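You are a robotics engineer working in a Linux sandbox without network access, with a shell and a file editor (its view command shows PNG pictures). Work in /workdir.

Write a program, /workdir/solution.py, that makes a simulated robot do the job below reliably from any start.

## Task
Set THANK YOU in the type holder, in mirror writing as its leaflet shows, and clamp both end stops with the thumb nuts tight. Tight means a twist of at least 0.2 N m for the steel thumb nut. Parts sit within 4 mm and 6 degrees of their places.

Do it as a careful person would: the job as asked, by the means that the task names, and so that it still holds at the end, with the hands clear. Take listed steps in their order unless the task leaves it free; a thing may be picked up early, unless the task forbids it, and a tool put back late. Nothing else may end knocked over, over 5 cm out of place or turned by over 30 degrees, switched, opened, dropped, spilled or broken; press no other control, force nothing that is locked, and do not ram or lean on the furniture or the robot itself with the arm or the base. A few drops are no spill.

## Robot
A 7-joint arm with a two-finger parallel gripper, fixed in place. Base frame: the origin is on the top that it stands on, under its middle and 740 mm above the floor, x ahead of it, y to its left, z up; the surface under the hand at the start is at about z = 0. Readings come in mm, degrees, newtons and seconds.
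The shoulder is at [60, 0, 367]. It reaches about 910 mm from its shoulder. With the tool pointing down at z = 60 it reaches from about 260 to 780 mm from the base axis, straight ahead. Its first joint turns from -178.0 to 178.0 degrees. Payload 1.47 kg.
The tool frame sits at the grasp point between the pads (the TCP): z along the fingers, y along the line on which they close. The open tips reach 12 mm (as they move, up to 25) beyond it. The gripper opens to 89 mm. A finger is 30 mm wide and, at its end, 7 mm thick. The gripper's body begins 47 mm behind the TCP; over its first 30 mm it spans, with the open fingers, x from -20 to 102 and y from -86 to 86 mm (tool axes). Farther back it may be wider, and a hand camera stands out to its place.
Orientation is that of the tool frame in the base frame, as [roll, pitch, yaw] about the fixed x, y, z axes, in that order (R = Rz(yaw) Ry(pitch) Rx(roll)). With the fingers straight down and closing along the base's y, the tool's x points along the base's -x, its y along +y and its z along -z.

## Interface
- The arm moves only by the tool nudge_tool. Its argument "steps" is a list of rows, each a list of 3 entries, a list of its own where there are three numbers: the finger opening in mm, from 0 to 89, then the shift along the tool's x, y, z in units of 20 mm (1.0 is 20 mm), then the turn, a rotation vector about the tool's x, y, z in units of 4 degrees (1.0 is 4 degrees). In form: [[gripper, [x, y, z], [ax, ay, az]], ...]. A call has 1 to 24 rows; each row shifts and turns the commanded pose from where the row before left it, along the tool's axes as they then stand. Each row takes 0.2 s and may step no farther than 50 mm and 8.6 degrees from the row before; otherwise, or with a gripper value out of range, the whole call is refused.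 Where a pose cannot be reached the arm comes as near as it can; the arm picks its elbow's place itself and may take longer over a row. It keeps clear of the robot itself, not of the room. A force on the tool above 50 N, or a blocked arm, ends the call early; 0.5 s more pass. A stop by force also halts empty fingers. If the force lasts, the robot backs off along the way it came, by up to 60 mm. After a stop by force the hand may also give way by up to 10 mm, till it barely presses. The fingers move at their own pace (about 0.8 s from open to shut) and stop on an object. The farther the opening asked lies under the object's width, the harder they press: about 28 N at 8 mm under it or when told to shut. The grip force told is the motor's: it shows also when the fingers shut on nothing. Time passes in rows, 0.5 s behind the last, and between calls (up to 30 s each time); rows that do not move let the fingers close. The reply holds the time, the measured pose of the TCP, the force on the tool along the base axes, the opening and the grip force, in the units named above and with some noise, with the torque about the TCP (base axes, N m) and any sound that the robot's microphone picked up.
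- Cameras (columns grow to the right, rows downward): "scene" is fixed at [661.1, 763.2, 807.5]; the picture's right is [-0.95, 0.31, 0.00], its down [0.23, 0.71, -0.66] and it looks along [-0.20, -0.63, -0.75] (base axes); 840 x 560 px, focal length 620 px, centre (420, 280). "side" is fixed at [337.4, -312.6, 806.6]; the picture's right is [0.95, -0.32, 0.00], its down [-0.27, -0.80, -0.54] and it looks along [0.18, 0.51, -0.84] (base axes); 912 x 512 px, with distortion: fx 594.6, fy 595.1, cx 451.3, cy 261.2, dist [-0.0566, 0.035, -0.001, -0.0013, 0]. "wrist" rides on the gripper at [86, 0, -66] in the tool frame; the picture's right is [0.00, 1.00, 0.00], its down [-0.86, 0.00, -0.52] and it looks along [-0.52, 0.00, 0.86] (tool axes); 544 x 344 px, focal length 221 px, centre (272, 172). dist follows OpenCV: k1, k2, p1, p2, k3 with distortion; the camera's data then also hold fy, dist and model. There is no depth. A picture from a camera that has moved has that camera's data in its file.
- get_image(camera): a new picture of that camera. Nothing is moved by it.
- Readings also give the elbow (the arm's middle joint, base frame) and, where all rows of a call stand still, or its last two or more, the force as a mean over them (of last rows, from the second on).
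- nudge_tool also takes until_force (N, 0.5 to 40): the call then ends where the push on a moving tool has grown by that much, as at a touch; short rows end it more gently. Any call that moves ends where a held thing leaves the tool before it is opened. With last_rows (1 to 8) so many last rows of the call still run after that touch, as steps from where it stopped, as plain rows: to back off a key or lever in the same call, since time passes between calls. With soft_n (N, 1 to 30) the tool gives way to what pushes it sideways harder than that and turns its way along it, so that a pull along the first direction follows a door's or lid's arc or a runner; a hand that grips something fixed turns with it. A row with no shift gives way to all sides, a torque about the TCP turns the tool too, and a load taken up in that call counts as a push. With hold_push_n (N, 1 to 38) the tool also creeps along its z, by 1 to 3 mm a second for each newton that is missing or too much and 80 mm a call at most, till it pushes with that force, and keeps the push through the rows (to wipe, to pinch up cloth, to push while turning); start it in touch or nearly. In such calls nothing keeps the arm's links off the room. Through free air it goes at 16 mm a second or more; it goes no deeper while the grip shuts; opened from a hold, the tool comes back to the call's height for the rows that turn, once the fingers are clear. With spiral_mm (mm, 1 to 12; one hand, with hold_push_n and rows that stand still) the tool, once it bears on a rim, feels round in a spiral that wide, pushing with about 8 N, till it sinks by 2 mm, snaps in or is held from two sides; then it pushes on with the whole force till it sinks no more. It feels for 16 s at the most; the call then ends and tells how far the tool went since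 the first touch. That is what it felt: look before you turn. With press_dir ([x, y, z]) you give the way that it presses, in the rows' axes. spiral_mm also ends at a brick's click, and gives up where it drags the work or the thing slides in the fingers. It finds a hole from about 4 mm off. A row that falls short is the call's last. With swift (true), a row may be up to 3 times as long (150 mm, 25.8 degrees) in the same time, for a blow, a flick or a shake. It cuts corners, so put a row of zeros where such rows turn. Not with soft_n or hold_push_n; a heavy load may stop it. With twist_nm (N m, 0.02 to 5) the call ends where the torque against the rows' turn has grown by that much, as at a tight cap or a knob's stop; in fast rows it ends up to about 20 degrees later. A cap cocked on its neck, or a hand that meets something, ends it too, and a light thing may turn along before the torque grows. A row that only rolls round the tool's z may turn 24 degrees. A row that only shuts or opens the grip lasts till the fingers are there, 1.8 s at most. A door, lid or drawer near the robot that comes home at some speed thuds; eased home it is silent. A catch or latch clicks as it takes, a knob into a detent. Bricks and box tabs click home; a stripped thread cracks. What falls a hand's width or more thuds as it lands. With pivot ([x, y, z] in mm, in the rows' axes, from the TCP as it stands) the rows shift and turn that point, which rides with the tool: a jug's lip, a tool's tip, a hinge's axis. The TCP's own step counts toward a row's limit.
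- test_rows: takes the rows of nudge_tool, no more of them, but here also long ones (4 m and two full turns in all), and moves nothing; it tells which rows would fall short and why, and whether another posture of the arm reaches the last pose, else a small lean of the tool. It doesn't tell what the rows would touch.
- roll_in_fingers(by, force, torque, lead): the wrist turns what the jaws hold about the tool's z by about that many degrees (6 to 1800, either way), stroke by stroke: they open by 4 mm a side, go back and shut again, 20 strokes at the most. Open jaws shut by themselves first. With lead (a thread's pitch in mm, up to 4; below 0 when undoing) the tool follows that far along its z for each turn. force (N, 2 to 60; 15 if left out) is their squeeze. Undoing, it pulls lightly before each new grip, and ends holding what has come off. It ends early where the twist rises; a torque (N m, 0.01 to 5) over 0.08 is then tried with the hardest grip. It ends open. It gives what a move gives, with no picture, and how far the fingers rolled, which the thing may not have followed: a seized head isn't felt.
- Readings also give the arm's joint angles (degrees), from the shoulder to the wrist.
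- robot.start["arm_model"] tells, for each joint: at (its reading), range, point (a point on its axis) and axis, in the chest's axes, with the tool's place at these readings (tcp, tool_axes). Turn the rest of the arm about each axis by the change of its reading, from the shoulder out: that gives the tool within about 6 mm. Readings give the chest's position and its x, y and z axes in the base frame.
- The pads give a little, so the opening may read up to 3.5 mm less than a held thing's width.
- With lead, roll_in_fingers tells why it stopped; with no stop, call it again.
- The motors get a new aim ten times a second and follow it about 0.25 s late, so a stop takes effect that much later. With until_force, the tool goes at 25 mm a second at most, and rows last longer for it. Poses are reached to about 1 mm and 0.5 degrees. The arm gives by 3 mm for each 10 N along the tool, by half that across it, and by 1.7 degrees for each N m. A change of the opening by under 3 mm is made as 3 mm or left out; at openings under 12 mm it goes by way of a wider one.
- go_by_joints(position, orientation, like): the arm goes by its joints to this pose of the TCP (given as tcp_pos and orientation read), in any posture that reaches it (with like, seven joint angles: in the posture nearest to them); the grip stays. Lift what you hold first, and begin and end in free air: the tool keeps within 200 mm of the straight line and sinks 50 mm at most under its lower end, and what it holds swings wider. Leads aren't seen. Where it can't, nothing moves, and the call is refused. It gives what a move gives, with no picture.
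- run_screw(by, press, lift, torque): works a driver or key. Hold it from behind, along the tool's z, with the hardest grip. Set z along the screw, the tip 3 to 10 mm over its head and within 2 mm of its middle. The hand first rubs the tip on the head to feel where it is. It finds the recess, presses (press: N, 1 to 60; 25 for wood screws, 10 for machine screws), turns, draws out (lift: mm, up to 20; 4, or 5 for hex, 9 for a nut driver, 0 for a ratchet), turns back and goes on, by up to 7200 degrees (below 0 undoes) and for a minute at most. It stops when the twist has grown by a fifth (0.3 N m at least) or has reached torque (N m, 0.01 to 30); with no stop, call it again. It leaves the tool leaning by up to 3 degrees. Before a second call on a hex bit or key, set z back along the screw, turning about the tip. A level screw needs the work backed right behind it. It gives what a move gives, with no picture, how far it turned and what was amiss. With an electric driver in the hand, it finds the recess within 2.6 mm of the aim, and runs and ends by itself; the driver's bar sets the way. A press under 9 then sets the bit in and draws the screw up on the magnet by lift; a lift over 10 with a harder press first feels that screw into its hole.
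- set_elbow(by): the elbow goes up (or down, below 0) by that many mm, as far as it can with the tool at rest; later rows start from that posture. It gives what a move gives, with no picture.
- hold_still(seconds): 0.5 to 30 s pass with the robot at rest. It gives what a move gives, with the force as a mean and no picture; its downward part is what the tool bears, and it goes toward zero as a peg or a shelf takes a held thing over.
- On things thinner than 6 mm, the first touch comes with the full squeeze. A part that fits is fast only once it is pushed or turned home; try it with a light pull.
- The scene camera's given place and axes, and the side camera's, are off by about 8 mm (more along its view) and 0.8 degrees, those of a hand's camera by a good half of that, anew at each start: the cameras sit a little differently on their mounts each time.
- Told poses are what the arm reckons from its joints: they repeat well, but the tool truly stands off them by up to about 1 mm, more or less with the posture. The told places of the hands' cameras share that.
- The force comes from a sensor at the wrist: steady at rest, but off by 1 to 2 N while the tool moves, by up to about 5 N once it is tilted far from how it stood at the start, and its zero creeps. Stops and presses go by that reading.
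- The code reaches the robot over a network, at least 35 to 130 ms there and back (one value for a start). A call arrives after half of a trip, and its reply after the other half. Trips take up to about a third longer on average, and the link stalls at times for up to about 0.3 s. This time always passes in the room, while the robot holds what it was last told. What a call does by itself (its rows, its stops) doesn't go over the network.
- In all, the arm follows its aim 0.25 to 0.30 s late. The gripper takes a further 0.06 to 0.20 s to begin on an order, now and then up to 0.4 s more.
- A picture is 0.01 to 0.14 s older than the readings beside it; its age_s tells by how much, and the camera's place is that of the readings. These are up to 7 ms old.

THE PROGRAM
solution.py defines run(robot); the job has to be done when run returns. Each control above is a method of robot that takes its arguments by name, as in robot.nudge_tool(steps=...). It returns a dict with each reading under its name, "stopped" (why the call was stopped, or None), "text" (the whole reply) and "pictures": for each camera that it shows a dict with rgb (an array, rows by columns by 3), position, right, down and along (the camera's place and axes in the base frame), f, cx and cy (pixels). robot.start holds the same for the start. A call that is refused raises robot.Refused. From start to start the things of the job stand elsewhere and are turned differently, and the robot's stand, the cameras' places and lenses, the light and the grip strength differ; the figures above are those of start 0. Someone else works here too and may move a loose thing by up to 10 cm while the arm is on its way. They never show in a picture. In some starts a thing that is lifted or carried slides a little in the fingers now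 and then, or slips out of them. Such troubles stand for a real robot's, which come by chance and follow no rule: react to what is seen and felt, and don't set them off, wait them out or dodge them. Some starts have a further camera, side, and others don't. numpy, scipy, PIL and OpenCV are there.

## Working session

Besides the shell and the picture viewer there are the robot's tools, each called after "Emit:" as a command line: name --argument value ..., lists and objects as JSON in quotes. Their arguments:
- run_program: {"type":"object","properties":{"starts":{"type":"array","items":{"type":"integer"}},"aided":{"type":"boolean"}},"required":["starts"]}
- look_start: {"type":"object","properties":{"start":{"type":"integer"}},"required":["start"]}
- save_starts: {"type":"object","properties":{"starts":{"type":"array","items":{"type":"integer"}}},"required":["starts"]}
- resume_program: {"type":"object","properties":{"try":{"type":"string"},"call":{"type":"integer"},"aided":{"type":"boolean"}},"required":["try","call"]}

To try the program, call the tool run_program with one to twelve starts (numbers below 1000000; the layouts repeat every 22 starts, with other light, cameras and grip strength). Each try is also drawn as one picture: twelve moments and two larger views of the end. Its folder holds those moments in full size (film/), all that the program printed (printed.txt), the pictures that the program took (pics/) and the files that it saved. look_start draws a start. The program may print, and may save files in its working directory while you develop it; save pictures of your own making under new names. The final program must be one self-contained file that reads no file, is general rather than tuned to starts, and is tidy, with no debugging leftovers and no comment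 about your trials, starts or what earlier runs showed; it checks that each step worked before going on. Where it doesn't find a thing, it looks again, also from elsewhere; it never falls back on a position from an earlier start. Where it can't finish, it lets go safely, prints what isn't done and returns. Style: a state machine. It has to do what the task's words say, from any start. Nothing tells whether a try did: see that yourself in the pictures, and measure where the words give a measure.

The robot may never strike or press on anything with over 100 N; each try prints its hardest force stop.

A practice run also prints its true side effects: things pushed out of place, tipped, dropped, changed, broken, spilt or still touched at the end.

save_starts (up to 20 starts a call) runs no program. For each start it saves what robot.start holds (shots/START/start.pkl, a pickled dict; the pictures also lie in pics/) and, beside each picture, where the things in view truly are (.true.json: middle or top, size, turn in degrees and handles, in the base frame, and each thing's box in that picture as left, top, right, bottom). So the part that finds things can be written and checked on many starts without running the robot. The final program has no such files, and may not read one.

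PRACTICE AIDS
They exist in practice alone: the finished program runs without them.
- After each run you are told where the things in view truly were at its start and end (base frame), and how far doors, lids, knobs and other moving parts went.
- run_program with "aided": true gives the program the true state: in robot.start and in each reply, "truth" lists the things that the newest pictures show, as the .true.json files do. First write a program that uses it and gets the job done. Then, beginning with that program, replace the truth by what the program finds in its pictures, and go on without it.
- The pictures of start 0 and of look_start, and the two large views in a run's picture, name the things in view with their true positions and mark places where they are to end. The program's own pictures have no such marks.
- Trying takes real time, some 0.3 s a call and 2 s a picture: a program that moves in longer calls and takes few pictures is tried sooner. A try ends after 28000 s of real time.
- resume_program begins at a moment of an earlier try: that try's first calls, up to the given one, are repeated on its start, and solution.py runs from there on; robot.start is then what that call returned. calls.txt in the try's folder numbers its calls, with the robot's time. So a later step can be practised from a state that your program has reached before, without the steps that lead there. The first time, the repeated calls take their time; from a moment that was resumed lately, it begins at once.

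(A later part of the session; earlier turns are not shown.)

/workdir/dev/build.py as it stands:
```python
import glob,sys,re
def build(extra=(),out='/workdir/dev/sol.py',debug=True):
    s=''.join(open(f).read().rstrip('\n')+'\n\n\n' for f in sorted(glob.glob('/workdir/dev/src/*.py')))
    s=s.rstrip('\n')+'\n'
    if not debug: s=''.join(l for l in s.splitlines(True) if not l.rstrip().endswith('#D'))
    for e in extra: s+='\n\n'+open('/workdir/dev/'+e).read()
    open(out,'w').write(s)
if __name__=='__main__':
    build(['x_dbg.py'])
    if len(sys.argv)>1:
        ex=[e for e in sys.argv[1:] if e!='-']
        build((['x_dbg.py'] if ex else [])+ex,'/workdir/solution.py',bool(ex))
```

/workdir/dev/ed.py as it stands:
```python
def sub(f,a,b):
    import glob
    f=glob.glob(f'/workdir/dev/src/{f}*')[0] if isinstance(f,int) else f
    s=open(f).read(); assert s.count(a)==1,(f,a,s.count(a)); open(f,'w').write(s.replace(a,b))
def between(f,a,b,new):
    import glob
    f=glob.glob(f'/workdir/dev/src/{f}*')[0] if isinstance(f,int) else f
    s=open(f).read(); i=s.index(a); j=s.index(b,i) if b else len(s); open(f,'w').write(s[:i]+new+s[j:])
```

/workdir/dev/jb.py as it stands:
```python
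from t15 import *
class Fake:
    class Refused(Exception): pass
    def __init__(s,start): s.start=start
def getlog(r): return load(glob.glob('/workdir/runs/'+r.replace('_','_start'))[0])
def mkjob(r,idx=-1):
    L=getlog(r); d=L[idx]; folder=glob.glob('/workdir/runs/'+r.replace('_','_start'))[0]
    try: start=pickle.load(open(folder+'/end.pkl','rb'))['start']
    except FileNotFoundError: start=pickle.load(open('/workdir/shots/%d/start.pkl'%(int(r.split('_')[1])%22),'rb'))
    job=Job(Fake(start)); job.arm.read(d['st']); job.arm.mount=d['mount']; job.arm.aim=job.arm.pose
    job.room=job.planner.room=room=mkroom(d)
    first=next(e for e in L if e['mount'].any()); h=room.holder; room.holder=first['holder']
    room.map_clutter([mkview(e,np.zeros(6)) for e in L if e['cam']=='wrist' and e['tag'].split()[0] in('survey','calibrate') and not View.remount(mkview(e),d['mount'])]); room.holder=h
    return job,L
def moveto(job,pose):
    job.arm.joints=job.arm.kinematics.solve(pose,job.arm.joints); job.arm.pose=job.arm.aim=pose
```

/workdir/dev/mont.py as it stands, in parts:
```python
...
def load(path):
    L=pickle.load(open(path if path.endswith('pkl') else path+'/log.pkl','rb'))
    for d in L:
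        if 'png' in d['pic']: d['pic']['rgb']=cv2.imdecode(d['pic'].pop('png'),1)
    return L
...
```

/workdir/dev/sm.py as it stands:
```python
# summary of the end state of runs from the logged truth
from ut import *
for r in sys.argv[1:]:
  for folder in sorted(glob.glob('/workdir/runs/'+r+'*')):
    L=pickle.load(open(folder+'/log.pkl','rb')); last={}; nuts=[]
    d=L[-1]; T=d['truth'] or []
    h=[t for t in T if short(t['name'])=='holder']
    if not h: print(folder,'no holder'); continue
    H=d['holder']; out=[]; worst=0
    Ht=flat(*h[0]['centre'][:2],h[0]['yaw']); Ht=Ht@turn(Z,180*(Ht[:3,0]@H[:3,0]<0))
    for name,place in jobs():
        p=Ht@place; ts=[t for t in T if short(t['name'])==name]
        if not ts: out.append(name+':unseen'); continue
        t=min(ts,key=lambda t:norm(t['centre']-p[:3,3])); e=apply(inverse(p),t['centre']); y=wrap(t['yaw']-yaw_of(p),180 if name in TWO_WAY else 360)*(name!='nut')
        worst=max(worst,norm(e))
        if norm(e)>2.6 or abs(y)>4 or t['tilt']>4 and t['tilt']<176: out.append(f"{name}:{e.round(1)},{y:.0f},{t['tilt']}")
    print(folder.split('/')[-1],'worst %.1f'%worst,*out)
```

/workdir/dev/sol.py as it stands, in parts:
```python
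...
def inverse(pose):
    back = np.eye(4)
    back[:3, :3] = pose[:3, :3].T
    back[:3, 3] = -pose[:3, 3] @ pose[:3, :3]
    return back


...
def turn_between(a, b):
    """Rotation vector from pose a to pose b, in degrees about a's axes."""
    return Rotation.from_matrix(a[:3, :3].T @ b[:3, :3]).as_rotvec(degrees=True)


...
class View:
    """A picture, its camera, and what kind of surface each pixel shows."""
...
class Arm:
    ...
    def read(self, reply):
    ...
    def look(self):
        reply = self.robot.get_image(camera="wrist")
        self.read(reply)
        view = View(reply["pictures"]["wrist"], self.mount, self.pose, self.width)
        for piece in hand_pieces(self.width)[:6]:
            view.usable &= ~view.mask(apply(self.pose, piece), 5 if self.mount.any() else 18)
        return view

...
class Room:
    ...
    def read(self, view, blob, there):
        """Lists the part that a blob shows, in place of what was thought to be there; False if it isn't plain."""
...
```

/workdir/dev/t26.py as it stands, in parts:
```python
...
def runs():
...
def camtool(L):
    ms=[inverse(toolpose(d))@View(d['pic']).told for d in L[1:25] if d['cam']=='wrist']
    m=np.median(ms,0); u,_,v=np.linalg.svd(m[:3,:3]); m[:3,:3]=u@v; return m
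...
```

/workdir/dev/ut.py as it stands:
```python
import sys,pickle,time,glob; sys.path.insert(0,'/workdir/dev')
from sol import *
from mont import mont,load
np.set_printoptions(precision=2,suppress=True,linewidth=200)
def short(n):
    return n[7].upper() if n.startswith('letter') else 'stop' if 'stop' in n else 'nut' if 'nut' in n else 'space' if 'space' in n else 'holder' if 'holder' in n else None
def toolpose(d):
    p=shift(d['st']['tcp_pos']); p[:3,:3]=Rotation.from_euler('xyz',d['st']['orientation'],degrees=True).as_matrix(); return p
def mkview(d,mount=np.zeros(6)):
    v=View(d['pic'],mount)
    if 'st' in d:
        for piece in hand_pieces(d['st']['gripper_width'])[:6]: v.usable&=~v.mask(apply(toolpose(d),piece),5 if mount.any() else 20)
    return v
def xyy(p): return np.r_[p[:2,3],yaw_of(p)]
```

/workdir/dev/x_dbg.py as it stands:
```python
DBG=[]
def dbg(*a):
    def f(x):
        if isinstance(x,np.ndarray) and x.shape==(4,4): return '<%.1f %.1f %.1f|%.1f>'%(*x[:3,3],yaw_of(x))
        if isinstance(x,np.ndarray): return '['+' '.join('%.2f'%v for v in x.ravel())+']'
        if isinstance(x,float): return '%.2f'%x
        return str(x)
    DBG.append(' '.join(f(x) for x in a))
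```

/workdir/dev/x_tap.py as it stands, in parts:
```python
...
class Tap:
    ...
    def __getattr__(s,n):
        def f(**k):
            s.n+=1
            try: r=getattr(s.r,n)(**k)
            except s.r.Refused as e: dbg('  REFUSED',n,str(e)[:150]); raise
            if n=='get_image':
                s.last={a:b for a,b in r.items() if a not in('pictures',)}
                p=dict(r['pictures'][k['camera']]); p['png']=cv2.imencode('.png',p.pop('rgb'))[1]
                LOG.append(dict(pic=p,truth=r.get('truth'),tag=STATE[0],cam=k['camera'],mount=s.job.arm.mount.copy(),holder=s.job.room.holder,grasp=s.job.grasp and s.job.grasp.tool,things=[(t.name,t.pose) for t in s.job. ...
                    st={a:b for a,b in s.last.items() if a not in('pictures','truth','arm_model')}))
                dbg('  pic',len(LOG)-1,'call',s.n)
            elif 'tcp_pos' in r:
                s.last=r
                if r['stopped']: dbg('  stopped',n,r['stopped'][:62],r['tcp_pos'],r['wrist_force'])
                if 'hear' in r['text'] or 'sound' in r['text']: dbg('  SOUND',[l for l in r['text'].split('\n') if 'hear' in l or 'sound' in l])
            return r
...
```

Emit:
run_program --starts '[59,60,61,62,63,64,65,50,51,55]' --aided true

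```text
start 59: the program crashed; ended at 9 s after 5 calls; force stops 0; side effects: none; picture: runs/034_start59/film.png
truly, at the start (base frame, mm): type holder middle [306.0, 88.0, 19.0], turned -60.0 degrees; letter t type middle [519.0, 109.0, 12.0], turned -89.0 degrees; letter h type middle [363.0, -241.0, 12.0], turned -145.0 degrees; letter a type middle [472.0, 208.0, 12.0], turned -116.0 degrees; letter n type middle [204.0, -155.0, 12.0], turned 149.0 degrees; letter k type middle [456.0, 75.0, 12.0], turned -123.0 degrees; brass space middle [101.0, -231.0, 10.0], turned 81.0 degrees; letter y type middle [492.0, 149.0, 12.0], turned -101.0 degrees; letter o type middle [161.0, -52.0, 12.0], turned -8.0 degrees; letter u type middle [734.0, 191.0, 12.0], turned -177.0 degrees; black end stop middle [343.0, 299.0, 8.0], turned -180.0 degrees; black end stop middle [254.0, -193.0, 8.0], turned 9.0 degrees; steel thumb nut middle [505.0, 41.0, 7.0], turned -90.0 degrees; steel thumb nut middle [521.0, -24.0, 7.0], turned -161.0 degrees; letter e type middle [590.0, 209.0, 12.0], turned -132.0 degrees; type leaflet middle [662.0, -139.0, 133.0], turned -137.0 degrees
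truly, at the end (base frame, mm): type holder middle [306.0, 88.0, 19.0], turned -60.0 degrees; letter t type middle [519.0, 109.0, 12.0], turned -89.0 degrees; letter h type middle [363.0, -241.0, 12.0], turned -145.0 degrees; letter a type middle [472.0, 208.0, 12.0], turned -116.0 degrees; letter n type middle [204.0, -155.0, 12.0], turned 149.0 degrees; letter k type middle [456.0, 75.0, 12.0], turned -123.0 degrees; brass space middle [101.0, -231.0, 10.0], turned 81.0 degrees; letter y type middle [492.0, 149.0, 12.0], turned -101.0 degrees; letter o type middle [161.0, -52.0, 12.0], turned -8.0 degrees; letter u type middle [734.0, 191.0, 12.0], turned -177.0 degrees; black end stop middle [343.0, 299.0, 8.0], turned -180.0 degrees; black end stop middle [254.0, -193.0, 8.0], turned 9.0 degrees; steel thumb nut middle [505.0, 41.0, 7.0], turned -90.0 degrees; steel thumb nut middle [521.0, -24.0, 7.0], turned -161.0 degrees; letter e type middle [590.0, 209.0, 12.0], turned -132.0 degrees
Traceback (most recent call last):
  File "solution.py", line 1850, in run
    try: job.run()
         ~~~~~~~^^
  File "solution.py", line 1323, in run
    state = state()
  File "solution.py", line 1450, in survey
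    self.overviews = self.sweep()
                     ~~~~~~~~~~^^
  File "solution.py", line 1374, in sweep
    views.append(self.arm.look())
                 ~~~~~~~~~~~~~^^
  File "solution.py", line 837, in look
    self.read(reply)
    ~~~~~~~~~^^^^^^^
  File "solution.py", line 787, in read
    self.pose = shift(reply["tcp_pos"])
                      ~~~~~^^^^^^^^^^^
KeyError: 'tcp_pos'
Traceback (most recent call last):
  File "solution.py", line 1852, in run
    dbg('END clock',tap.last['clock'],'calls',tap.n,'pics',len(LOG),'cpu',time.process_time())
                    ~~~~~~~~^^^^^^^^^
KeyError: 'clock'

start 60: the program crashed; ended at 8 s after 5 calls; force stops 0; side effects: none; picture: runs/034_start60/film.png
truly, at the start (base frame, mm): type holder middle [142.0, 453.0, 19.0], turned -77.0 degrees; letter t type middle [121.0, 632.0, 12.0], turned -17.0 degrees; letter h type middle [247.0, 358.0, 12.0], turned -75.0 degrees; letter a type middle [418.0, 472.0, 12.0], turned -178.0 degrees; letter n type middle [179.0, 201.0, 12.0], turned 135.0 degrees; letter k type middle [272.0, 712.0, 12.0], turned 74.0 degrees; brass space middle [471.0, 91.0, 10.0], turned 44.0 degrees; letter y type middle [382.0, 699.0, 12.0], turned -31.0 degrees; letter o type middle [329.0, 250.0, 12.0], turned -117.0 degrees; letter u type middle [377.0, 475.0, 12.0], turned 118.0 degrees; black end stop middle [330.0, 399.0, 8.0], turned 158.0 degrees; black end stop middle [399.0, 247.0, 8.0], turned 11.0 degrees; steel thumb nut middle [365.0, 598.0, 7.0], turned 175.0 degrees; steel thumb nut middle [315.0, 148.0, 7.0], turned -30.0 degrees; letter v type middle [200.0, 90.0, 12.0], turned -90.0 degrees; letter e type middle [270.0, 615.0, 12.0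], turned -87.0 degrees
truly, at the end (base frame, mm): type holder middle [142.0, 453.0, 19.0], turned -77.0 degrees; letter t type middle [121.0, 632.0, 12.0], turned -17.0 degrees; letter h type middle [247.0, 358.0, 12.0], turned -75.0 degrees; letter a type middle [418.0, 472.0, 12.0], turned -178.0 degrees; letter n type middle [179.0, 201.0, 12.0], turned 135.0 degrees; letter k type middle [272.0, 712.0, 12.0], turned 74.0 degrees; brass space middle [471.0, 91.0, 10.0], turned 44.0 degrees; letter y type middle [382.0, 699.0, 12.0], turned -31.0 degrees; letter o type middle [329.0, 250.0, 12.0], turned -117.0 degrees; letter u type middle [377.0, 475.0, 12.0], turned 118.0 degrees; black end stop middle [330.0, 399.0, 8.0], turned 158.0 degrees; black end stop middle [399.0, 247.0, 8.0], turned 11.0 degrees; steel thumb nut middle [365.0, 598.0, 7.0], turned 175.0 degrees; steel thumb nut middle [315.0, 148.0, 7.0], turned -30.0 degrees
Traceback (most recent call last):
  File "solution.py", line 1850, in run
    try: job.run()
         ~~~~~~~^^
  File "solution.py", line 1323, in run
    state = state()
  File "solution.py", line 1450, in survey
    self.overviews = self.sweep()
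                     ~~~~~~~~~~^^
  File "solution.py", line 1374, in sweep
    views.append(self.arm.look())
                 ~~~~~~~~~~~~~^^
  File "solution.py", line 837, in look
    self.read(reply)
    ~~~~~~~~~^^^^^^^
  File "solution.py", line 787, in read
    self.pose = shift(reply["tcp_pos"])
                      ~~~~~^^^^^^^^^^^
KeyError: 'tcp_pos'
Traceback (most recent call last):
  File "solution.py", line 1852, in run
    dbg('END clock',tap.last['clock'],'calls',tap.n,'pics',len(LOG),'cpu',time.process_time())
                    ~~~~~~~~^^^^^^^^^
KeyError: 'clock'

start 61: the program crashed; ended at 5 s after 5 calls; force stops 0; side effects: none; picture: runs/034_start61/film.png
truly, at the start (base frame, mm): type holder middle [266.0, 376.0, 19.0], turned 85.0 degrees; letter t type middle [138.0, 455.0, 12.0], turned -139.0 degrees; letter h type middle [387.0, 94.0, 12.0], turned 46.0 degrees; letter a type middle [305.0, 690.0, 12.0], turned 165.0 degrees; letter n type middle [256.0, 2.0, 12.0], turned -146.0 degrees; letter k type middle [81.0, 418.0, 12.0], turned 24.0 degrees; brass space middle [281.0, 180.0, 10.0], turned -35.0 degrees; letter y type middle [135.0, 586.0, 12.0], turned 68.0 degrees; letter o type middle [239.0, 208.0, 12.0], turned 165.0 degrees; letter u type middle [252.0, 778.0, 12.0], turned 14.0 degrees; black end stop middle [263.0, 578.0, 8.0], turned -13.0 degrees; black end stop middle [313.0, 130.0, 8.0], turned -171.0 degrees; steel thumb nut middle [360.0, 546.0, 7.0], turned 78.0 degrees; steel thumb nut middle [233.0, 144.0, 7.0], turned 133.0 degrees; type leaflet middle [520.0, 419.0, 133.0], turned -88.0 degrees; stamped proof lid middle [540.0, 30.0, 13.0], turned -96.0 degrees
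truly, at the end (base frame, mm): type holder middle [266.0, 376.0, 19.0], turned 85.0 degrees; letter t type middle [138.0, 455.0, 12.0], turned -139.0 degrees; letter h type middle [387.0, 94.0, 12.0], turned 46.0 degrees; letter a type middle [305.0, 690.0, 12.0], turned 165.0 degrees; letter n type middle [256.0, 2.0, 12.0], turned -146.0 degrees; letter k type middle [81.0, 418.0, 12.0], turned 24.0 degrees; brass space middle [281.0, 180.0, 10.0], turned -35.0 degrees; letter y type middle [135.0, 586.0, 12.0], turned 68.0 degrees; letter o type middle [239.0, 208.0, 12.0], turned 165.0 degrees; letter u type middle [252.0, 778.0, 12.0], turned 14.0 degrees; black end stop middle [263.0, 578.0, 8.0], turned -13.0 degrees; black end stop middle [313.0, 130.0, 8.0], turned -171.0 degrees; steel thumb nut middle [360.0, 546.0, 7.0], turned 78.0 degrees; steel thumb nut middle [233.0, 144.0, 7.0], turned 133.0 degrees; pick-off comb middle [351.0, -255.0, 23.0], turned -90.0 degrees; stamped proof lid middle [540.0, 30.0, 13.0], turned -96.0 degrees
Traceback (most recent call last):
  File "solution.py", line 1850, in run
    try: job.run()
         ~~~~~~~^^
  File "solution.py", line 1323, in run
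    state = state()
  File "solution.py", line 1450, in survey
    self.overviews = self.sweep()
                     ~~~~~~~~~~^^
  File "solution.py", line 1374, in sweep
    views.append(self.arm.look())
                 ~~~~~~~~~~~~~^^
  File "solution.py", line 837, in look
    self.read(reply)
    ~~~~~~~~~^^^^^^^
  File "solution.py", line 787, in read
    self.pose = shift(reply["tcp_pos"])
                      ~~~~~^^^^^^^^^^^
KeyError: 'tcp_pos'
Traceback (most recent call last):
  File "solution.py", line 1852, in run
    dbg('END clock',tap.last['clock'],'calls',tap.n,'pics',len(LOG),'cpu',time.process_time())
                    ~~~~~~~~^^^^^^^^^
KeyError: 'clock'

start 62: the program crashed; ended at 8 s after 5 calls; force stops 0; side effects: none; picture: runs/034_start62/film.png
truly, at the start (base frame, mm): type holder middle [143.0, 324.0, 19.0], turned -49.0 degrees; letter t type middle [53.0, 525.0, 12.0], turned 81.0 degrees; letter h type middle [276.0, 29.0, 12.0], turned -120.0 degrees; letter a type middle [-15.0, 617.0, 12.0], turned -51.0 degrees; letter n type middle [299.0, 204.0, 12.0], turned 79.0 degrees; letter k type middle [239.0, 638.0, 12.0], turned -145.0 degrees; brass space middle [336.0, 81.0, 10.0], turned 106.0 degrees; letter y type middle [256.0, 500.0, 12.0], turned 69.0 degrees; letter o type middle [259.0, -32.0, 12.0], turned 90.0 degrees; letter u type middle [326.0, 607.0, 12.0], turned -141.0 degrees; black end stop middle [306.0, 353.0, 8.0], turned -154.0 degrees; black end stop middle [155.0, 109.0, 8.0], turned -135.0 degrees; steel thumb nut middle [382.0, 276.0, 7.0], turned 140.0 degrees; steel thumb nut middle [261.0, 83.0, 7.0], turned -89.0 degrees; type leaflet middle [525.0, 329.0, 133.0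], turned -90.0 degrees; letter e type middle [220.0, 565.0, 12.0], turned -87.0 degrees
truly, at the end (base frame, mm): type holder middle [143.0, 324.0, 19.0], turned -49.0 degrees; letter t type middle [53.0, 525.0, 12.0], turned 81.0 degrees; letter h type middle [276.0, 29.0, 12.0], turned -120.0 degrees; letter a type middle [-15.0, 617.0, 12.0], turned -51.0 degrees; letter n type middle [299.0, 204.0, 12.0], turned 79.0 degrees; letter k type middle [239.0, 638.0, 12.0], turned -145.0 degrees; brass space middle [336.0, 81.0, 10.0], turned 106.0 degrees; letter y type middle [256.0, 500.0, 12.0], turned 69.0 degrees; letter o type middle [259.0, -32.0, 12.0], turned 90.0 degrees; letter u type middle [326.0, 607.0, 12.0], turned -141.0 degrees; black end stop middle [306.0, 353.0, 8.0], turned -154.0 degrees; black end stop middle [155.0, 109.0, 8.0], turned -135.0 degrees; steel thumb nut middle [382.0, 276.0, 7.0], turned 140.0 degrees; steel thumb nut middle [261.0, 83.0, 7.0], turned -89.0 degrees; letter e type middle [220.0, 565.0, 12.0], turned -87.0 degrees
Traceback (most recent call last):
  File "solution.py", line 1850, in run
    try: job.run()
         ~~~~~~~^^
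  File "solution.py", line 1323, in run
    state = state()
  File "solution.py", line 1450, in survey
    self.overviews = self.sweep()
                     ~~~~~~~~~~^^
  File "solution.py", line 1374, in sweep
    views.append(self.arm.look())
                 ~~~~~~~~~~~~~^^
  File "solution.py", line 837, in look
    self.read(reply)
    ~~~~~~~~~^^^^^^^
  File "solution.py", line 787, in read
    self.pose = shift(reply["tcp_pos"])
                      ~~~~~^^^^^^^^^^^
KeyError: 'tcp_pos'
Traceback (most recent call last):
  File "solution.py", line 1852, in run
    dbg('END clock',tap.last['clock'],'calls',tap.n,'pics',len(LOG),'cpu',time.process_time())
                    ~~~~~~~~^^^^^^^^^
KeyError: 'clock'

start 63: the program crashed; ended at 8 s after 6 calls; force stops 0; side effects: none; picture: runs/034_start63/film.png
truly, at the start (base frame, mm): type holder middle [417.0, 78.0, 19.0], turned -135.0 degrees; letter t type middle [540.0, 33.0, 12.0], turned -114.0 degrees; letter h type middle [159.0, -47.0, 12.0], turned 36.0 degrees; letter a type middle [767.0, 268.0, 12.0], turned 110.0 degrees; letter n type middle [242.0, -236.0, 12.0], turned 179.0 degrees; letter k type middle [690.0, 175.0, 12.0], turned 73.0 degrees; brass space middle [315.0, -58.0, 10.0], turned 134.0 degrees; letter y type middle [599.0, 219.0, 12.0], turned 38.0 degrees; letter o type middle [262.0, -16.0, 12.0], turned 170.0 degrees; letter u type middle [486.0, 301.0, 12.0], turned 63.0 degrees; black end stop middle [466.0, 2.0, 8.0], turned -175.0 degrees; black end stop middle [349.0, -127.0, 8.0], turned -171.0 degrees; steel thumb nut middle [337.0, 158.0, 7.0], turned 133.0 degrees; steel thumb nut middle [288.0, -173.0, 7.0], turned -133.0 degrees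; type leaflet middle [682.0, -85.0, 133.0], turned -139.0 degrees; letter e type middle [626.0, 244.0, 12.0], turned -132.0 degrees
truly, at the end (base frame, mm): type holder middle [417.0, 78.0, 19.0], turned -135.0 degrees; letter t type middle [540.0, 33.0, 12.0], turned -114.0 degrees; letter h type middle [159.0, -47.0, 12.0], turned 36.0 degrees; letter a type middle [767.0, 268.0, 12.0], turned 110.0 degrees; letter n type middle [242.0, -236.0, 12.0], turned 179.0 degrees; letter k type middle [690.0, 175.0, 12.0], turned 73.0 degrees; brass space middle [315.0, -58.0, 10.0], turned 134.0 degrees; letter y type middle [599.0, 219.0, 12.0], turned 38.0 degrees; letter o type middle [262.0, -16.0, 12.0], turned 170.0 degrees; letter u type middle [486.0, 301.0, 12.0], turned 63.0 degrees; black end stop middle [466.0, 2.0, 8.0], turned -175.0 degrees; black end stop middle [349.0, -127.0, 8.0], turned -171.0 degrees; steel thumb nut middle [337.0, 158.0, 7.0], turned 133.0 degrees; steel thumb nut middle [288.0, -173.0, 7.0], turned -133.0 degrees; pick-off comb middle [68.0, -500.0, 23.0], turned -135.0 degrees; steel metering roller middle [18.0, -450.0, 27.0], turned 135.0 degrees
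Traceback (most recent call last):
  File "solution.py", line 1850, in run
    try: job.run()
         ~~~~~~~^^
  File "solution.py", line 1323, in run
    state = state()
  File "solution.py", line 1450, in survey
    self.overviews = self.sweep()
                     ~~~~~~~~~~^^
  File "solution.py", line 1374, in sweep
    views.append(self.arm.look())
                 ~~~~~~~~~~~~~^^
  File "solution.py", line 837, in look
    self.read(reply)
    ~~~~~~~~~^^^^^^^
  File "solution.py", line 787, in read
    self.pose = shift(reply["tcp_pos"])
                      ~~~~~^^^^^^^^^^^
KeyError: 'tcp_pos'
Traceback (most recent call last):
  File "solution.py", line 1852, in run
    dbg('END clock',tap.last['clock'],'calls',tap.n,'pics',len(LOG),'cpu',time.process_time())
                    ~~~~~~~~^^^^^^^^^
KeyError: 'clock'

start 64: the program crashed; ended at 8 s after 5 calls; force stops 0; side effects: none; picture: runs/034_start64/film.png
truly, at the start (base frame, mm): type holder middle [133.0, 424.0, 19.0], turned -14.0 degrees; letter t type middle [-20.0, 520.0, 12.0], turned 8.0 degrees; letter h type middle [165.0, 18.0, 12.0], turned -19.0 degrees; letter a type middle [317.0, 647.0, 12.0], turned 38.0 degrees; letter n type middle [288.0, 65.0, 12.0], turned -131.0 degrees; letter k type middle [134.0, 566.0, 12.0], turned 107.0 degrees; brass space middle [360.0, 165.0, 10.0], turned 54.0 degrees; letter y type middle [265.0, 686.0, 12.0], turned -67.0 degrees; letter o type middle [312.0, 288.0, 12.0], turned 164.0 degrees; letter u type middle [312.0, 580.0, 12.0], turned 135.0 degrees; black end stop middle [346.0, 379.0, 8.0], turned 161.0 degrees; black end stop middle [184.0, 174.0, 8.0], turned 109.0 degrees; steel thumb nut middle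 [354.0, 526.0, 7.0], turned 85.0 degrees; steel thumb nut middle [114.0, 291.0, 7.0], turned -77.0 degrees; letter e type middle [220.0, 615.0, 12.0], turned -87.0 degrees
truly, at the end (base frame, mm): type holder middle [133.0, 424.0, 19.0], turned -14.0 degrees; letter t type middle [-20.0, 520.0, 12.0], turned 8.0 degrees; letter h type middle [165.0, 18.0, 12.0], turned -19.0 degrees; letter a type middle [317.0, 647.0, 12.0], turned 38.0 degrees; letter n type middle [288.0, 65.0, 12.0], turned -131.0 degrees; letter k type middle [134.0, 566.0, 12.0], turned 107.0 degrees; brass space middle [360.0, 165.0, 10.0], turned 54.0 degrees; letter y type middle [265.0, 686.0, 12.0], turned -67.0 degrees; letter o type middle [312.0, 288.0, 12.0], turned 164.0 degrees; letter u type middle [312.0, 580.0, 12.0], turned 135.0 degrees; black end stop middle [346.0, 379.0, 8.0], turned 161.0 degrees; black end stop middle [184.0, 174.0, 8.0], turned 109.0 degrees; steel thumb nut middle [354.0, 526.0, 7.0], turned 85.0 degrees; steel thumb nut middle [114.0, 291.0, 7.0], turned -77.0 degrees; letter e type middle [220.0, 615.0, 12.0], turned -87.0 degrees
Traceback (most recent call last):
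  File "solution.py", line 1850, in run
    try: job.run()
         ~~~~~~~^^
  File "solution.py", line 1323, in run
    state = state()
  File "solution.py", line 1450, in survey
    self.overviews = self.sweep()
                     ~~~~~~~~~~^^
  File "solution.py", line 1374, in sweep
    views.append(self.arm.look())
                 ~~~~~~~~~~~~~^^
  File "solution.py", line 837, in look
    self.read(reply)
    ~~~~~~~~~^^^^^^^
  File "solution.py", line 787, in read
    self.pose = shift(reply["tcp_pos"])
                      ~~~~~^^^^^^^^^^^
KeyError: 'tcp_pos'
Traceback (most recent call last):
  File "solution.py", line 1852, in run
    dbg('END clock',tap.last['clock'],'calls',tap.n,'pics',len(LOG),'cpu',time.process_time())
                    ~~~~~~~~^^^^^^^^^
KeyError: 'clock'

start 65: the program crashed; ended at 8 s after 5 calls; force stops 0; side effects: none; picture: runs/034_start65/film.png
truly, at the start (base frame, mm): type holder middle [117.0, 264.0, 19.0], turned -169.0 degrees; letter t type middle [419.0, 578.0, 12.0], turned -4.0 degrees; letter h type middle [362.0, 224.0, 12.0], turned -87.0 degrees; letter a type middle [216.0, 622.0, 12.0], turned 120.0 degrees; letter n type middle [444.0, -56.0, 12.0], turned -75.0 degrees; letter k type middle [360.0, 610.0, 12.0], turned -124.0 degrees; brass space middle [291.0, 65.0, 10.0], turned -180.0 degrees; letter y type middle [163.0, 423.0, 12.0], turned -8.0 degrees; letter o type middle [487.0, 105.0, 12.0], turned 119.0 degrees; letter u type middle [270.0, 368.0, 12.0], turned 146.0 degrees; black end stop middle [288.0, 495.0, 8.0], turned -141.0 degrees; black end stop middle [390.0, 289.0, 8.0], turned -169.0 degrees; steel thumb nut middle [227.0, 499.0, 7.0], turned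 161.0 degrees; steel thumb nut middle [325.0, 164.0, 7.0], turned 108.0 degrees; letter e type middle [270.0, 565.0, 12.0], turned -87.0 degrees; letter v type middle [200.0, 40.0, 12.0], turned -90.0 degrees
truly, at the end (base frame, mm): type holder middle [117.0, 264.0, 19.0], turned -169.0 degrees; letter t type middle [419.0, 578.0, 12.0], turned -4.0 degrees; letter h type middle [362.0, 224.0, 12.0], turned -87.0 degrees; letter a type middle [216.0, 622.0, 12.0], turned 120.0 degrees; letter n type middle [444.0, -56.0, 12.0], turned -75.0 degrees; letter k type middle [360.0, 610.0, 12.0], turned -124.0 degrees; brass space middle [291.0, 65.0, 10.0], turned -180.0 degrees; letter y type middle [163.0, 423.0, 12.0], turned -8.0 degrees; letter o type middle [487.0, 105.0, 12.0], turned 119.0 degrees; letter u type middle [270.0, 368.0, 12.0], turned 146.0 degrees; black end stop middle [288.0, 495.0, 8.0], turned -141.0 degrees; black end stop middle [390.0, 289.0, 8.0], turned -169.0 degrees; steel thumb nut middle [227.0, 499.0, 7.0], turned 161.0 degrees; steel thumb nut middle [325.0, 164.0, 7.0], turned 108.0 degrees; letter e type middle [270.0, 565.0, 12.0], turned -87.0 degrees
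Traceback (most recent call last):
  File "solution.py", line 1850, in run
    try: job.run()
         ~~~~~~~^^
  File "solution.py", line 1323, in run
    state = state()
  File "solution.py", line 1450, in survey
    self.overviews = self.sweep()
                     ~~~~~~~~~~^^
  File "solution.py", line 1374, in sweep
    views.append(self.arm.look())
                 ~~~~~~~~~~~~~^^
  File "solution.py", line 837, in look
    self.read(reply)
    ~~~~~~~~~^^^^^^^
  File "solution.py", line 787, in read
    self.pose = shift(reply["tcp_pos"])
                      ~~~~~^^^^^^^^^^^
KeyError: 'tcp_pos'
Traceback (most recent call last):
  File "solution.py", line 1852, in run
    dbg('END clock',tap.last['clock'],'calls',tap.n,'pics',len(LOG),'cpu',time.process_time())
                    ~~~~~~~~^^^^^^^^^
KeyError: 'clock'

start 50: the program crashed; ended at 7 s after 5 calls; force stops 0; side effects: none; picture: runs/034_start50/film.png
truly, at the start (base frame, mm): type holder middle [88.0, 366.0, 19.0], turned -6.0 degrees; letter t type middle [133.0, 495.0, 12.0], turned 78.0 degrees; letter h type middle [389.0, 132.0, 12.0], turned -27.0 degrees; letter a type middle [195.0, 475.0, 12.0], turned 45.0 degrees; letter n type middle [224.0, 171.0, 12.0], turned 114.0 degrees; letter k type middle [215.0, 724.0, 12.0], turned -132.0 degrees; brass space middle [137.0, 224.0, 10.0], turned 123.0 degrees; letter y type middle [347.0, 494.0, 12.0], turned 65.0 degrees; letter o type middle [298.0, 379.0, 12.0], turned -35.0 degrees; letter u type middle [26.0, 665.0, 12.0], turned 110.0 degrees; black end stop middle [276.0, 589.0, 8.0], turned -103.0 degrees; black end stop middle [334.0, 285.0, 8.0], turned 145.0 degrees; steel thumb nut middle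 [102.0, 636.0, 7.0], turned -122.0 degrees; steel thumb nut middle [243.0, 225.0, 7.0], turned 112.0 degrees; letter e type middle [220.0, 665.0, 12.0], turned -87.0 degrees
truly, at the end (base frame, mm): type holder middle [88.0, 366.0, 19.0], turned -6.0 degrees; letter t type middle [133.0, 495.0, 12.0], turned 78.0 degrees; letter h type middle [389.0, 132.0, 12.0], turned -27.0 degrees; letter a type middle [195.0, 475.0, 12.0], turned 45.0 degrees; letter n type middle [224.0, 171.0, 12.0], turned 114.0 degrees; letter k type middle [215.0, 724.0, 12.0], turned -132.0 degrees; brass space middle [137.0, 224.0, 10.0], turned 123.0 degrees; letter y type middle [347.0, 494.0, 12.0], turned 65.0 degrees; letter o type middle [298.0, 379.0, 12.0], turned -35.0 degrees; letter u type middle [26.0, 665.0, 12.0], turned 110.0 degrees; black end stop middle [276.0, 589.0, 8.0], turned -103.0 degrees; black end stop middle [334.0, 285.0, 8.0], turned 145.0 degrees; steel thumb nut middle [102.0, 636.0, 7.0], turned -122.0 degrees; steel thumb nut middle [243.0, 225.0, 7.0], turned 112.0 degrees
Traceback (most recent call last):
  File "solution.py", line 1850, in run
    try: job.run()
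         ~~~~~~~^^
  File "solution.py", line 1323, in run
    state = state()
  File "solution.py", line 1450, in survey
    self.overviews = self.sweep()
                     ~~~~~~~~~~^^
  File "solution.py", line 1374, in sweep
    views.append(self.arm.look())
                 ~~~~~~~~~~~~~^^
  File "solution.py", line 837, in look
    self.read(reply)
    ~~~~~~~~~^^^^^^^
  File "solution.py", line 787, in read
    self.pose = shift(reply["tcp_pos"])
                      ~~~~~^^^^^^^^^^^
KeyError: 'tcp_pos'
Traceback (most recent call last):
  File "solution.py", line 1852, in run
    dbg('END clock',tap.last['clock'],'calls',tap.n,'pics',len(LOG),'cpu',time.process_time())
                    ~~~~~~~~^^^^^^^^^
KeyError: 'clock'

start 51: the program crashed; ended at 7 s after 5 calls; force stops 0; side effects: none; picture: runs/034_start51/film.png
truly, at the start (base frame, mm): type holder middle [108.0, 438.0, 19.0], turned -80.0 degrees; letter t type middle [354.0, 493.0, 12.0], turned 135.0 degrees; letter h type middle [376.0, 3.0, 12.0], turned -12.0 degrees; letter a type middle [412.0, 149.0, 12.0], turned -45.0 degrees; letter n type middle [286.0, 4.0, 12.0], turned -168.0 degrees; letter k type middle [454.0, 571.0, 12.0], turned 82.0 degrees; brass space middle [253.0, 234.0, 10.0], turned 121.0 degrees; letter y type middle [272.0, 702.0, 12.0], turned 108.0 degrees; letter o type middle [358.0, 73.0, 12.0], turned 167.0 degrees; letter u type middle [258.0, 315.0, 12.0], turned 35.0 degrees; black end stop middle [371.0, 309.0, 8.0], turned 170.0 degrees; black end stop middle [300.0, 68.0, 8.0], turned 78.0 degrees; steel thumb nut middle [309.0, 389.0, 7.0], turned 111.0 degrees; steel thumb nut middle [404.0, -122.0, 7.0], turned 180.0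 degrees
truly, at the end (base frame, mm): type holder middle [108.0, 438.0, 19.0], turned -80.0 degrees; letter t type middle [354.0, 493.0, 12.0], turned 135.0 degrees; letter h type middle [376.0, 3.0, 12.0], turned -12.0 degrees; letter a type middle [412.0, 149.0, 12.0], turned -45.0 degrees; letter n type middle [286.0, 4.0, 12.0], turned -168.0 degrees; letter k type middle [454.0, 571.0, 12.0], turned 82.0 degrees; brass space middle [253.0, 234.0, 10.0], turned 121.0 degrees; letter y type middle [272.0, 702.0, 12.0], turned 108.0 degrees; letter o type middle [358.0, 73.0, 12.0], turned 167.0 degrees; letter u type middle [258.0, 315.0, 12.0], turned 35.0 degrees; black end stop middle [371.0, 309.0, 8.0], turned 170.0 degrees; black end stop middle [300.0, 68.0, 8.0], turned 78.0 degrees; steel thumb nut middle [309.0, 389.0, 7.0], turned 111.0 degrees; steel thumb nut middle [404.0, -122.0, 7.0], turned 180.0 degrees; letter e type middle [270.0, 515.0, 12.0], turned -87.0 degrees
Traceback (most recent call last):
  File "solution.py", line 1850, in run
    try: job.run()
         ~~~~~~~^^
  File "solution.py", line 1323, in run
    state = state()
  File "solution.py", line 1450, in survey
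    self.overviews = self.sweep()
                     ~~~~~~~~~~^^
  File "solution.py", line 1374, in sweep
    views.append(self.arm.look())
                 ~~~~~~~~~~~~~^^
  File "solution.py", line 837, in look
    self.read(reply)
    ~~~~~~~~~^^^^^^^
  File "solution.py", line 787, in read
    self.pose = shift(reply["tcp_pos"])
                      ~~~~~^^^^^^^^^^^
KeyError: 'tcp_pos'
Traceback (most recent call last):
  File "solution.py", line 1852, in run
    dbg('END clock',tap.last['clock'],'calls',tap.n,'pics',len(LOG),'cpu',time.process_time())
                    ~~~~~~~~^^^^^^^^^
KeyError: 'clock'

start 55: the program crashed; ended at 8 s after 5 calls; force stops 0; side effects: none; picture: runs/034_start55/film.png
truly, at the start (base frame, mm): type holder middle [346.0, 78.0, 19.0], turned -135.0 degrees; letter t type middle [529.0, 194.0, 12.0], turned 170.0 degrees; letter h type middle [160.0, -47.0, 12.0], turned 134.0 degrees; letter a type middle [582.0, 153.0, 12.0], turned 30.0 degrees; letter n type middle [333.0, -201.0, 12.0], turned 86.0 degrees; letter k type middle [527.0, 334.0, 12.0], turned -24.0 degrees; brass space middle [208.0, 76.0, 10.0], turned -134.0 degrees; letter y type middle [496.0, 299.0, 12.0], turned 4.0 degrees; letter o type middle [419.0, 39.0, 12.0], turned 125.0 degrees; letter u type middle [499.0, 79.0, 12.0], turned -58.0 degrees; black end stop middle [655.0, 268.0, 8.0], turned 142.0 degrees; black end stop middle [369.0, -142.0, 8.0], turned 30.0 degrees; steel thumb nut middle [411.0, 314.0, 7.0], turned 117.0 degrees; steel thumb nut middle [343.0, -53.0, 7.0], turned 162.0 degrees; letter e type middle [555.0, 244.0, 12.0], turned -132.0 degrees
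truly, at the end (base frame, mm): type holder middle [346.0, 78.0, 19.0], turned -135.0 degrees; letter t type middle [529.0, 194.0, 12.0], turned 170.0 degrees; letter h type middle [160.0, -47.0, 12.0], turned 134.0 degrees; letter a type middle [582.0, 153.0, 12.0], turned 30.0 degrees; letter n type middle [333.0, -201.0, 12.0], turned 86.0 degrees; letter k type middle [527.0, 334.0, 12.0], turned -24.0 degrees; brass space middle [208.0, 76.0, 10.0], turned -134.0 degrees; letter y type middle [496.0, 299.0, 12.0], turned 4.0 degrees; letter o type middle [419.0, 39.0, 12.0], turned 125.0 degrees; letter u type middle [499.0, 79.0, 12.0], turned -58.0 degrees; black end stop middle [655.0, 268.0, 8.0], turned 142.0 degrees; black end stop middle [369.0, -142.0, 8.0], turned 30.0 degrees; steel thumb nut middle [411.0, 314.0, 7.0], turned 117.0 degrees; steel thumb nut middle [343.0, -53.0, 7.0], turned 162.0 degrees; letter e type middle [555.0, 244.0, 12.0], turned -132.0 degrees
Traceback (most recent call last):
  File "solution.py", line 1850, in run
    try: job.run()
         ~~~~~~~^^
  File "solution.py", line 1323, in run
    state = state()
  File "solution.py", line 1450, in survey
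    self.overviews = self.sweep()
                     ~~~~~~~~~~^^
  File "solution.py", line 1374, in sweep
    views.append(self.arm.look())
                 ~~~~~~~~~~~~~^^
  File "solution.py", line 837, in look
    self.read(reply)
    ~~~~~~~~~^^^^^^^
  File "solution.py", line 787, in read
    self.pose = shift(reply["tcp_pos"])
                      ~~~~~^^^^^^^^^^^
KeyError: 'tcp_pos'
Traceback (most recent call last):
  File "solution.py", line 1852, in run
    dbg('END clock',tap.last['clock'],'calls',tap.n,'pics',len(LOG),'cpu',time.process_time())
                    ~~~~~~~~^^^^^^^^^
KeyError: 'clock'
```

```bash
cd /workdir/dev; cat > t30.py <<'E'
from t26 import *
import os
for r,_ in list(runs())[::2]+[('033_58',0)]:
    L=getlog(r); ct=camtool(L); n=int(r.split('_')[1]); f=f'/workdir/shots/{n}/start.pkl'
    ms=np.array([(inverse(toolpose(d))@View(d['pic']).told)[:3,3] for d in L[1:60] if d['cam']=='wrist'])
    out=''
    if os.path.exists(f):
        s=pickle.load(open(f,'rb')); c0=inverse(toolpose(dict(st=s)))@View(s['pictures']['wrist']).told
        out=(c0[:3,3],turn_between(c0,ct))
    print(r,ct[:3,3],ms.std(0),out)
E
python3 t30.py
```

```text
022_0 [ 86.15  -0.1  -66.74] [0.3  0.29 0.31] (array([ 86.2,   0. , -66.5]), array([ 0.1 , -0.01,  0.02]))
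023_33 [ 86.25  -0.02 -66.79] [0.25 0.2  0.22] 
024_27 [ 86.21   0.01 -66.8 ] [0.16 0.19 0.17] 
025_0 [ 86.18   0.   -66.82] [0.24 0.25 0.29] (array([ 86.2,   0. , -66.5]), array([ 0.11, -0.  ,  0.02]))
025_7 [ 86.13  -0.04 -66.85] [0.16 0.21 0.18] (array([ 86.5,   0. , -67. ]), array([ 0.08, -0.02, -0.02]))
027_45 [ 86.22   0.01 -66.82] [0.24 0.3  0.15] 
027_47 [ 86.11  -0.07 -66.76] [0.19 0.18 0.19] 
027_49 [ 86.21  -0.02 -66.8 ] [0.18 0.16 0.25] 
027_51 [ 86.17  -0.11 -66.86] [0.25 0.19 0.21] 
027_53 [ 86.24  -0.02 -66.79] [0.23 0.26 0.24] 
033_45 [ 86.25   0.04 -66.89] [0.25 0.33 0.29] 
033_50 [ 86.14  -0.05 -66.78] [0.26 0.32 0.27] 
033_55 [ 86.25  -0.05 -66.73] [0.26 0.18 0.2 ] 
033_57 [ 86.34   0.01 -66.79] [0.26 0.23 0.24] 
033_58 [ 87.05  -0.18 -65.19] [0.19 0.24 0.2 ] 
```

```bash
cd /workdir/dev; python3 - <<'E'
from ed import *
sub(60,'''        reply = self.robot.get_image(camera="wrist")
        self.read(reply)
        view = View(reply["pictures"]["wrist"], self.mount, self.pose, self.width)
''','''        view = View(self.robot.get_image(camera="wrist")["pictures"]["wrist"], self.mount, self.pose, self.width)
''')
sub('/workdir/dev/x_tap.py',"                s.last={a:b for a,b in r.items() if a not in('pictures',)}\n","")
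E
cd ..; python3 dev/build.py x_tap.py
```

```text
(no output)
```

Emit:
run_program --starts '[55]' --aided true

```text
start 55: the program ran to its end; ended at 893 s after 596 calls; force stops 0; side effects: none; picture: runs/035_start55/film.png
truly, at the start (base frame, mm): type holder middle [346.0, 78.0, 19.0], turned -135.0 degrees; letter t type middle [529.0, 194.0, 12.0], turned 170.0 degrees; letter h type middle [160.0, -47.0, 12.0], turned 134.0 degrees; letter a type middle [582.0, 153.0, 12.0], turned 30.0 degrees; letter n type middle [333.0, -201.0, 12.0], turned 86.0 degrees; letter k type middle [527.0, 334.0, 12.0], turned -24.0 degrees; brass space middle [208.0, 76.0, 10.0], turned -134.0 degrees; letter y type middle [496.0, 299.0, 12.0], turned 4.0 degrees; letter o type middle [419.0, 39.0, 12.0], turned 125.0 degrees; letter u type middle [499.0, 79.0, 12.0], turned -58.0 degrees; black end stop middle [655.0, 268.0, 8.0], turned 142.0 degrees; black end stop middle [369.0, -142.0, 8.0], turned 30.0 degrees; steel thumb nut middle [411.0, 314.0, 7.0], turned 117.0 degrees; steel thumb nut middle [343.0, -53.0, 7.0], turned 162.0 degrees; letter e type middle [555.0, 244.0, 12.0], turned -132.0 degrees
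truly, at the end (base frame, mm): type holder middle [358.0, 66.0, 19.0], turned -130.0 degrees; letter t type middle [401.0, 118.0, 32.0], turned 51.0 degrees; letter h type middle [391.0, 105.0, 32.0], turned 51.0 degrees; letter a type middle [380.0, 92.0, 32.0], turned 51.0 degrees; letter n type middle [369.0, 79.0, 32.0], turned -129.0 degrees; letter k type middle [358.0, 66.0, 32.0], turned 51.0 degrees; brass space middle [348.0, 53.0, 30.0], turned -129.0 degrees; letter y type middle [338.0, 42.0, 32.0], turned 51.0 degrees; letter o type middle [326.0, 28.0, 32.0], turned 51.0 degrees; letter u type middle [315.0, 14.0, 32.0], turned 51.0 degrees; black end stop middle [292.0, -14.0, 19.0], turned -129.0 degrees; black end stop middle [424.0, 145.0, 19.0], turned 50.0 degrees; steel thumb nut middle [285.0, -22.0, 33.0], turned 7.0 degrees; steel thumb nut middle [431.0, 154.0, 33.0], turned -95.0 degrees; letter v type middle [134.0, -78.0, 12.0], turned -135.0 degrees; letter e type middle [555.0, 244.0, 12.0], turned -132.0 degrees
THANK YOU is set and both end stops are clamped.
0 holder stands in way of ; 4 fingers shut on nothing in place
```

```bash
cd /workdir; ls runs | tail -3; python3 dev/sm.py 035; grep -E "^!|calibrated|review|holder a" runs/035_start55/dbg.txt | cut -c1-140; python3 dev/build.py x_tap.py
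```

```text
034_start64
034_start65
035_start55
035_start55 worst 1.4
  calibrated [-1.63 2.91 0.95 0.52 -0.04 -0.35] <347.6 78.1 0.0|45.3> 0.45 4
  holder about <361.6 65.1 0.0|50.3> 1.14
  holder anew <359.6 66.5 0.0|50.7> <359.3 66.4 0.0|50.7>
! 0 the holder stands in the way of the hand
! examined H <175.0 -56.2 27.6|131.2> [-0.07 -0.09 0.99] 0.38 2
! examined H <160.9 -47.4 11.5|133.4> [0.00 0.00 1.00] 0.28 2
! 1 the H lies awkwardly
! examined H <249.5 -225.8 11.5|134.8> [0.00 0.00 1.00] 0.28 3
! 4 the fingers shut on nothing in place of the K
! examined K <516.7 391.9 11.5|-25.4> [-0.00 0.00 1.00] 0.30 3
! 5 the space lies awkwardly
! examined space <300.6 175.5 9.5|47.4> [-0.00 -0.00 1.00] 0.28 3
review U <311.6 8.7 105.7|50.9>
  review 2 [True, True, True, True, True, True, True, True, True]
! felt stop [-1.47 0.13 -0.05] stopped in row 4: it sank and bears again, or is held from two sides; the commanded pose is now the measured 
! felt stop [-1.18 -0.89 -0.52] stopped in row 4: it sank and bears again, or is held from two sides; the commanded pose is now the measured
review nut <285.9 -22.3 108.3|109.5>
  review 2 [True, True, True, True, True, True, True, True, True, True, True, True, True]
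```

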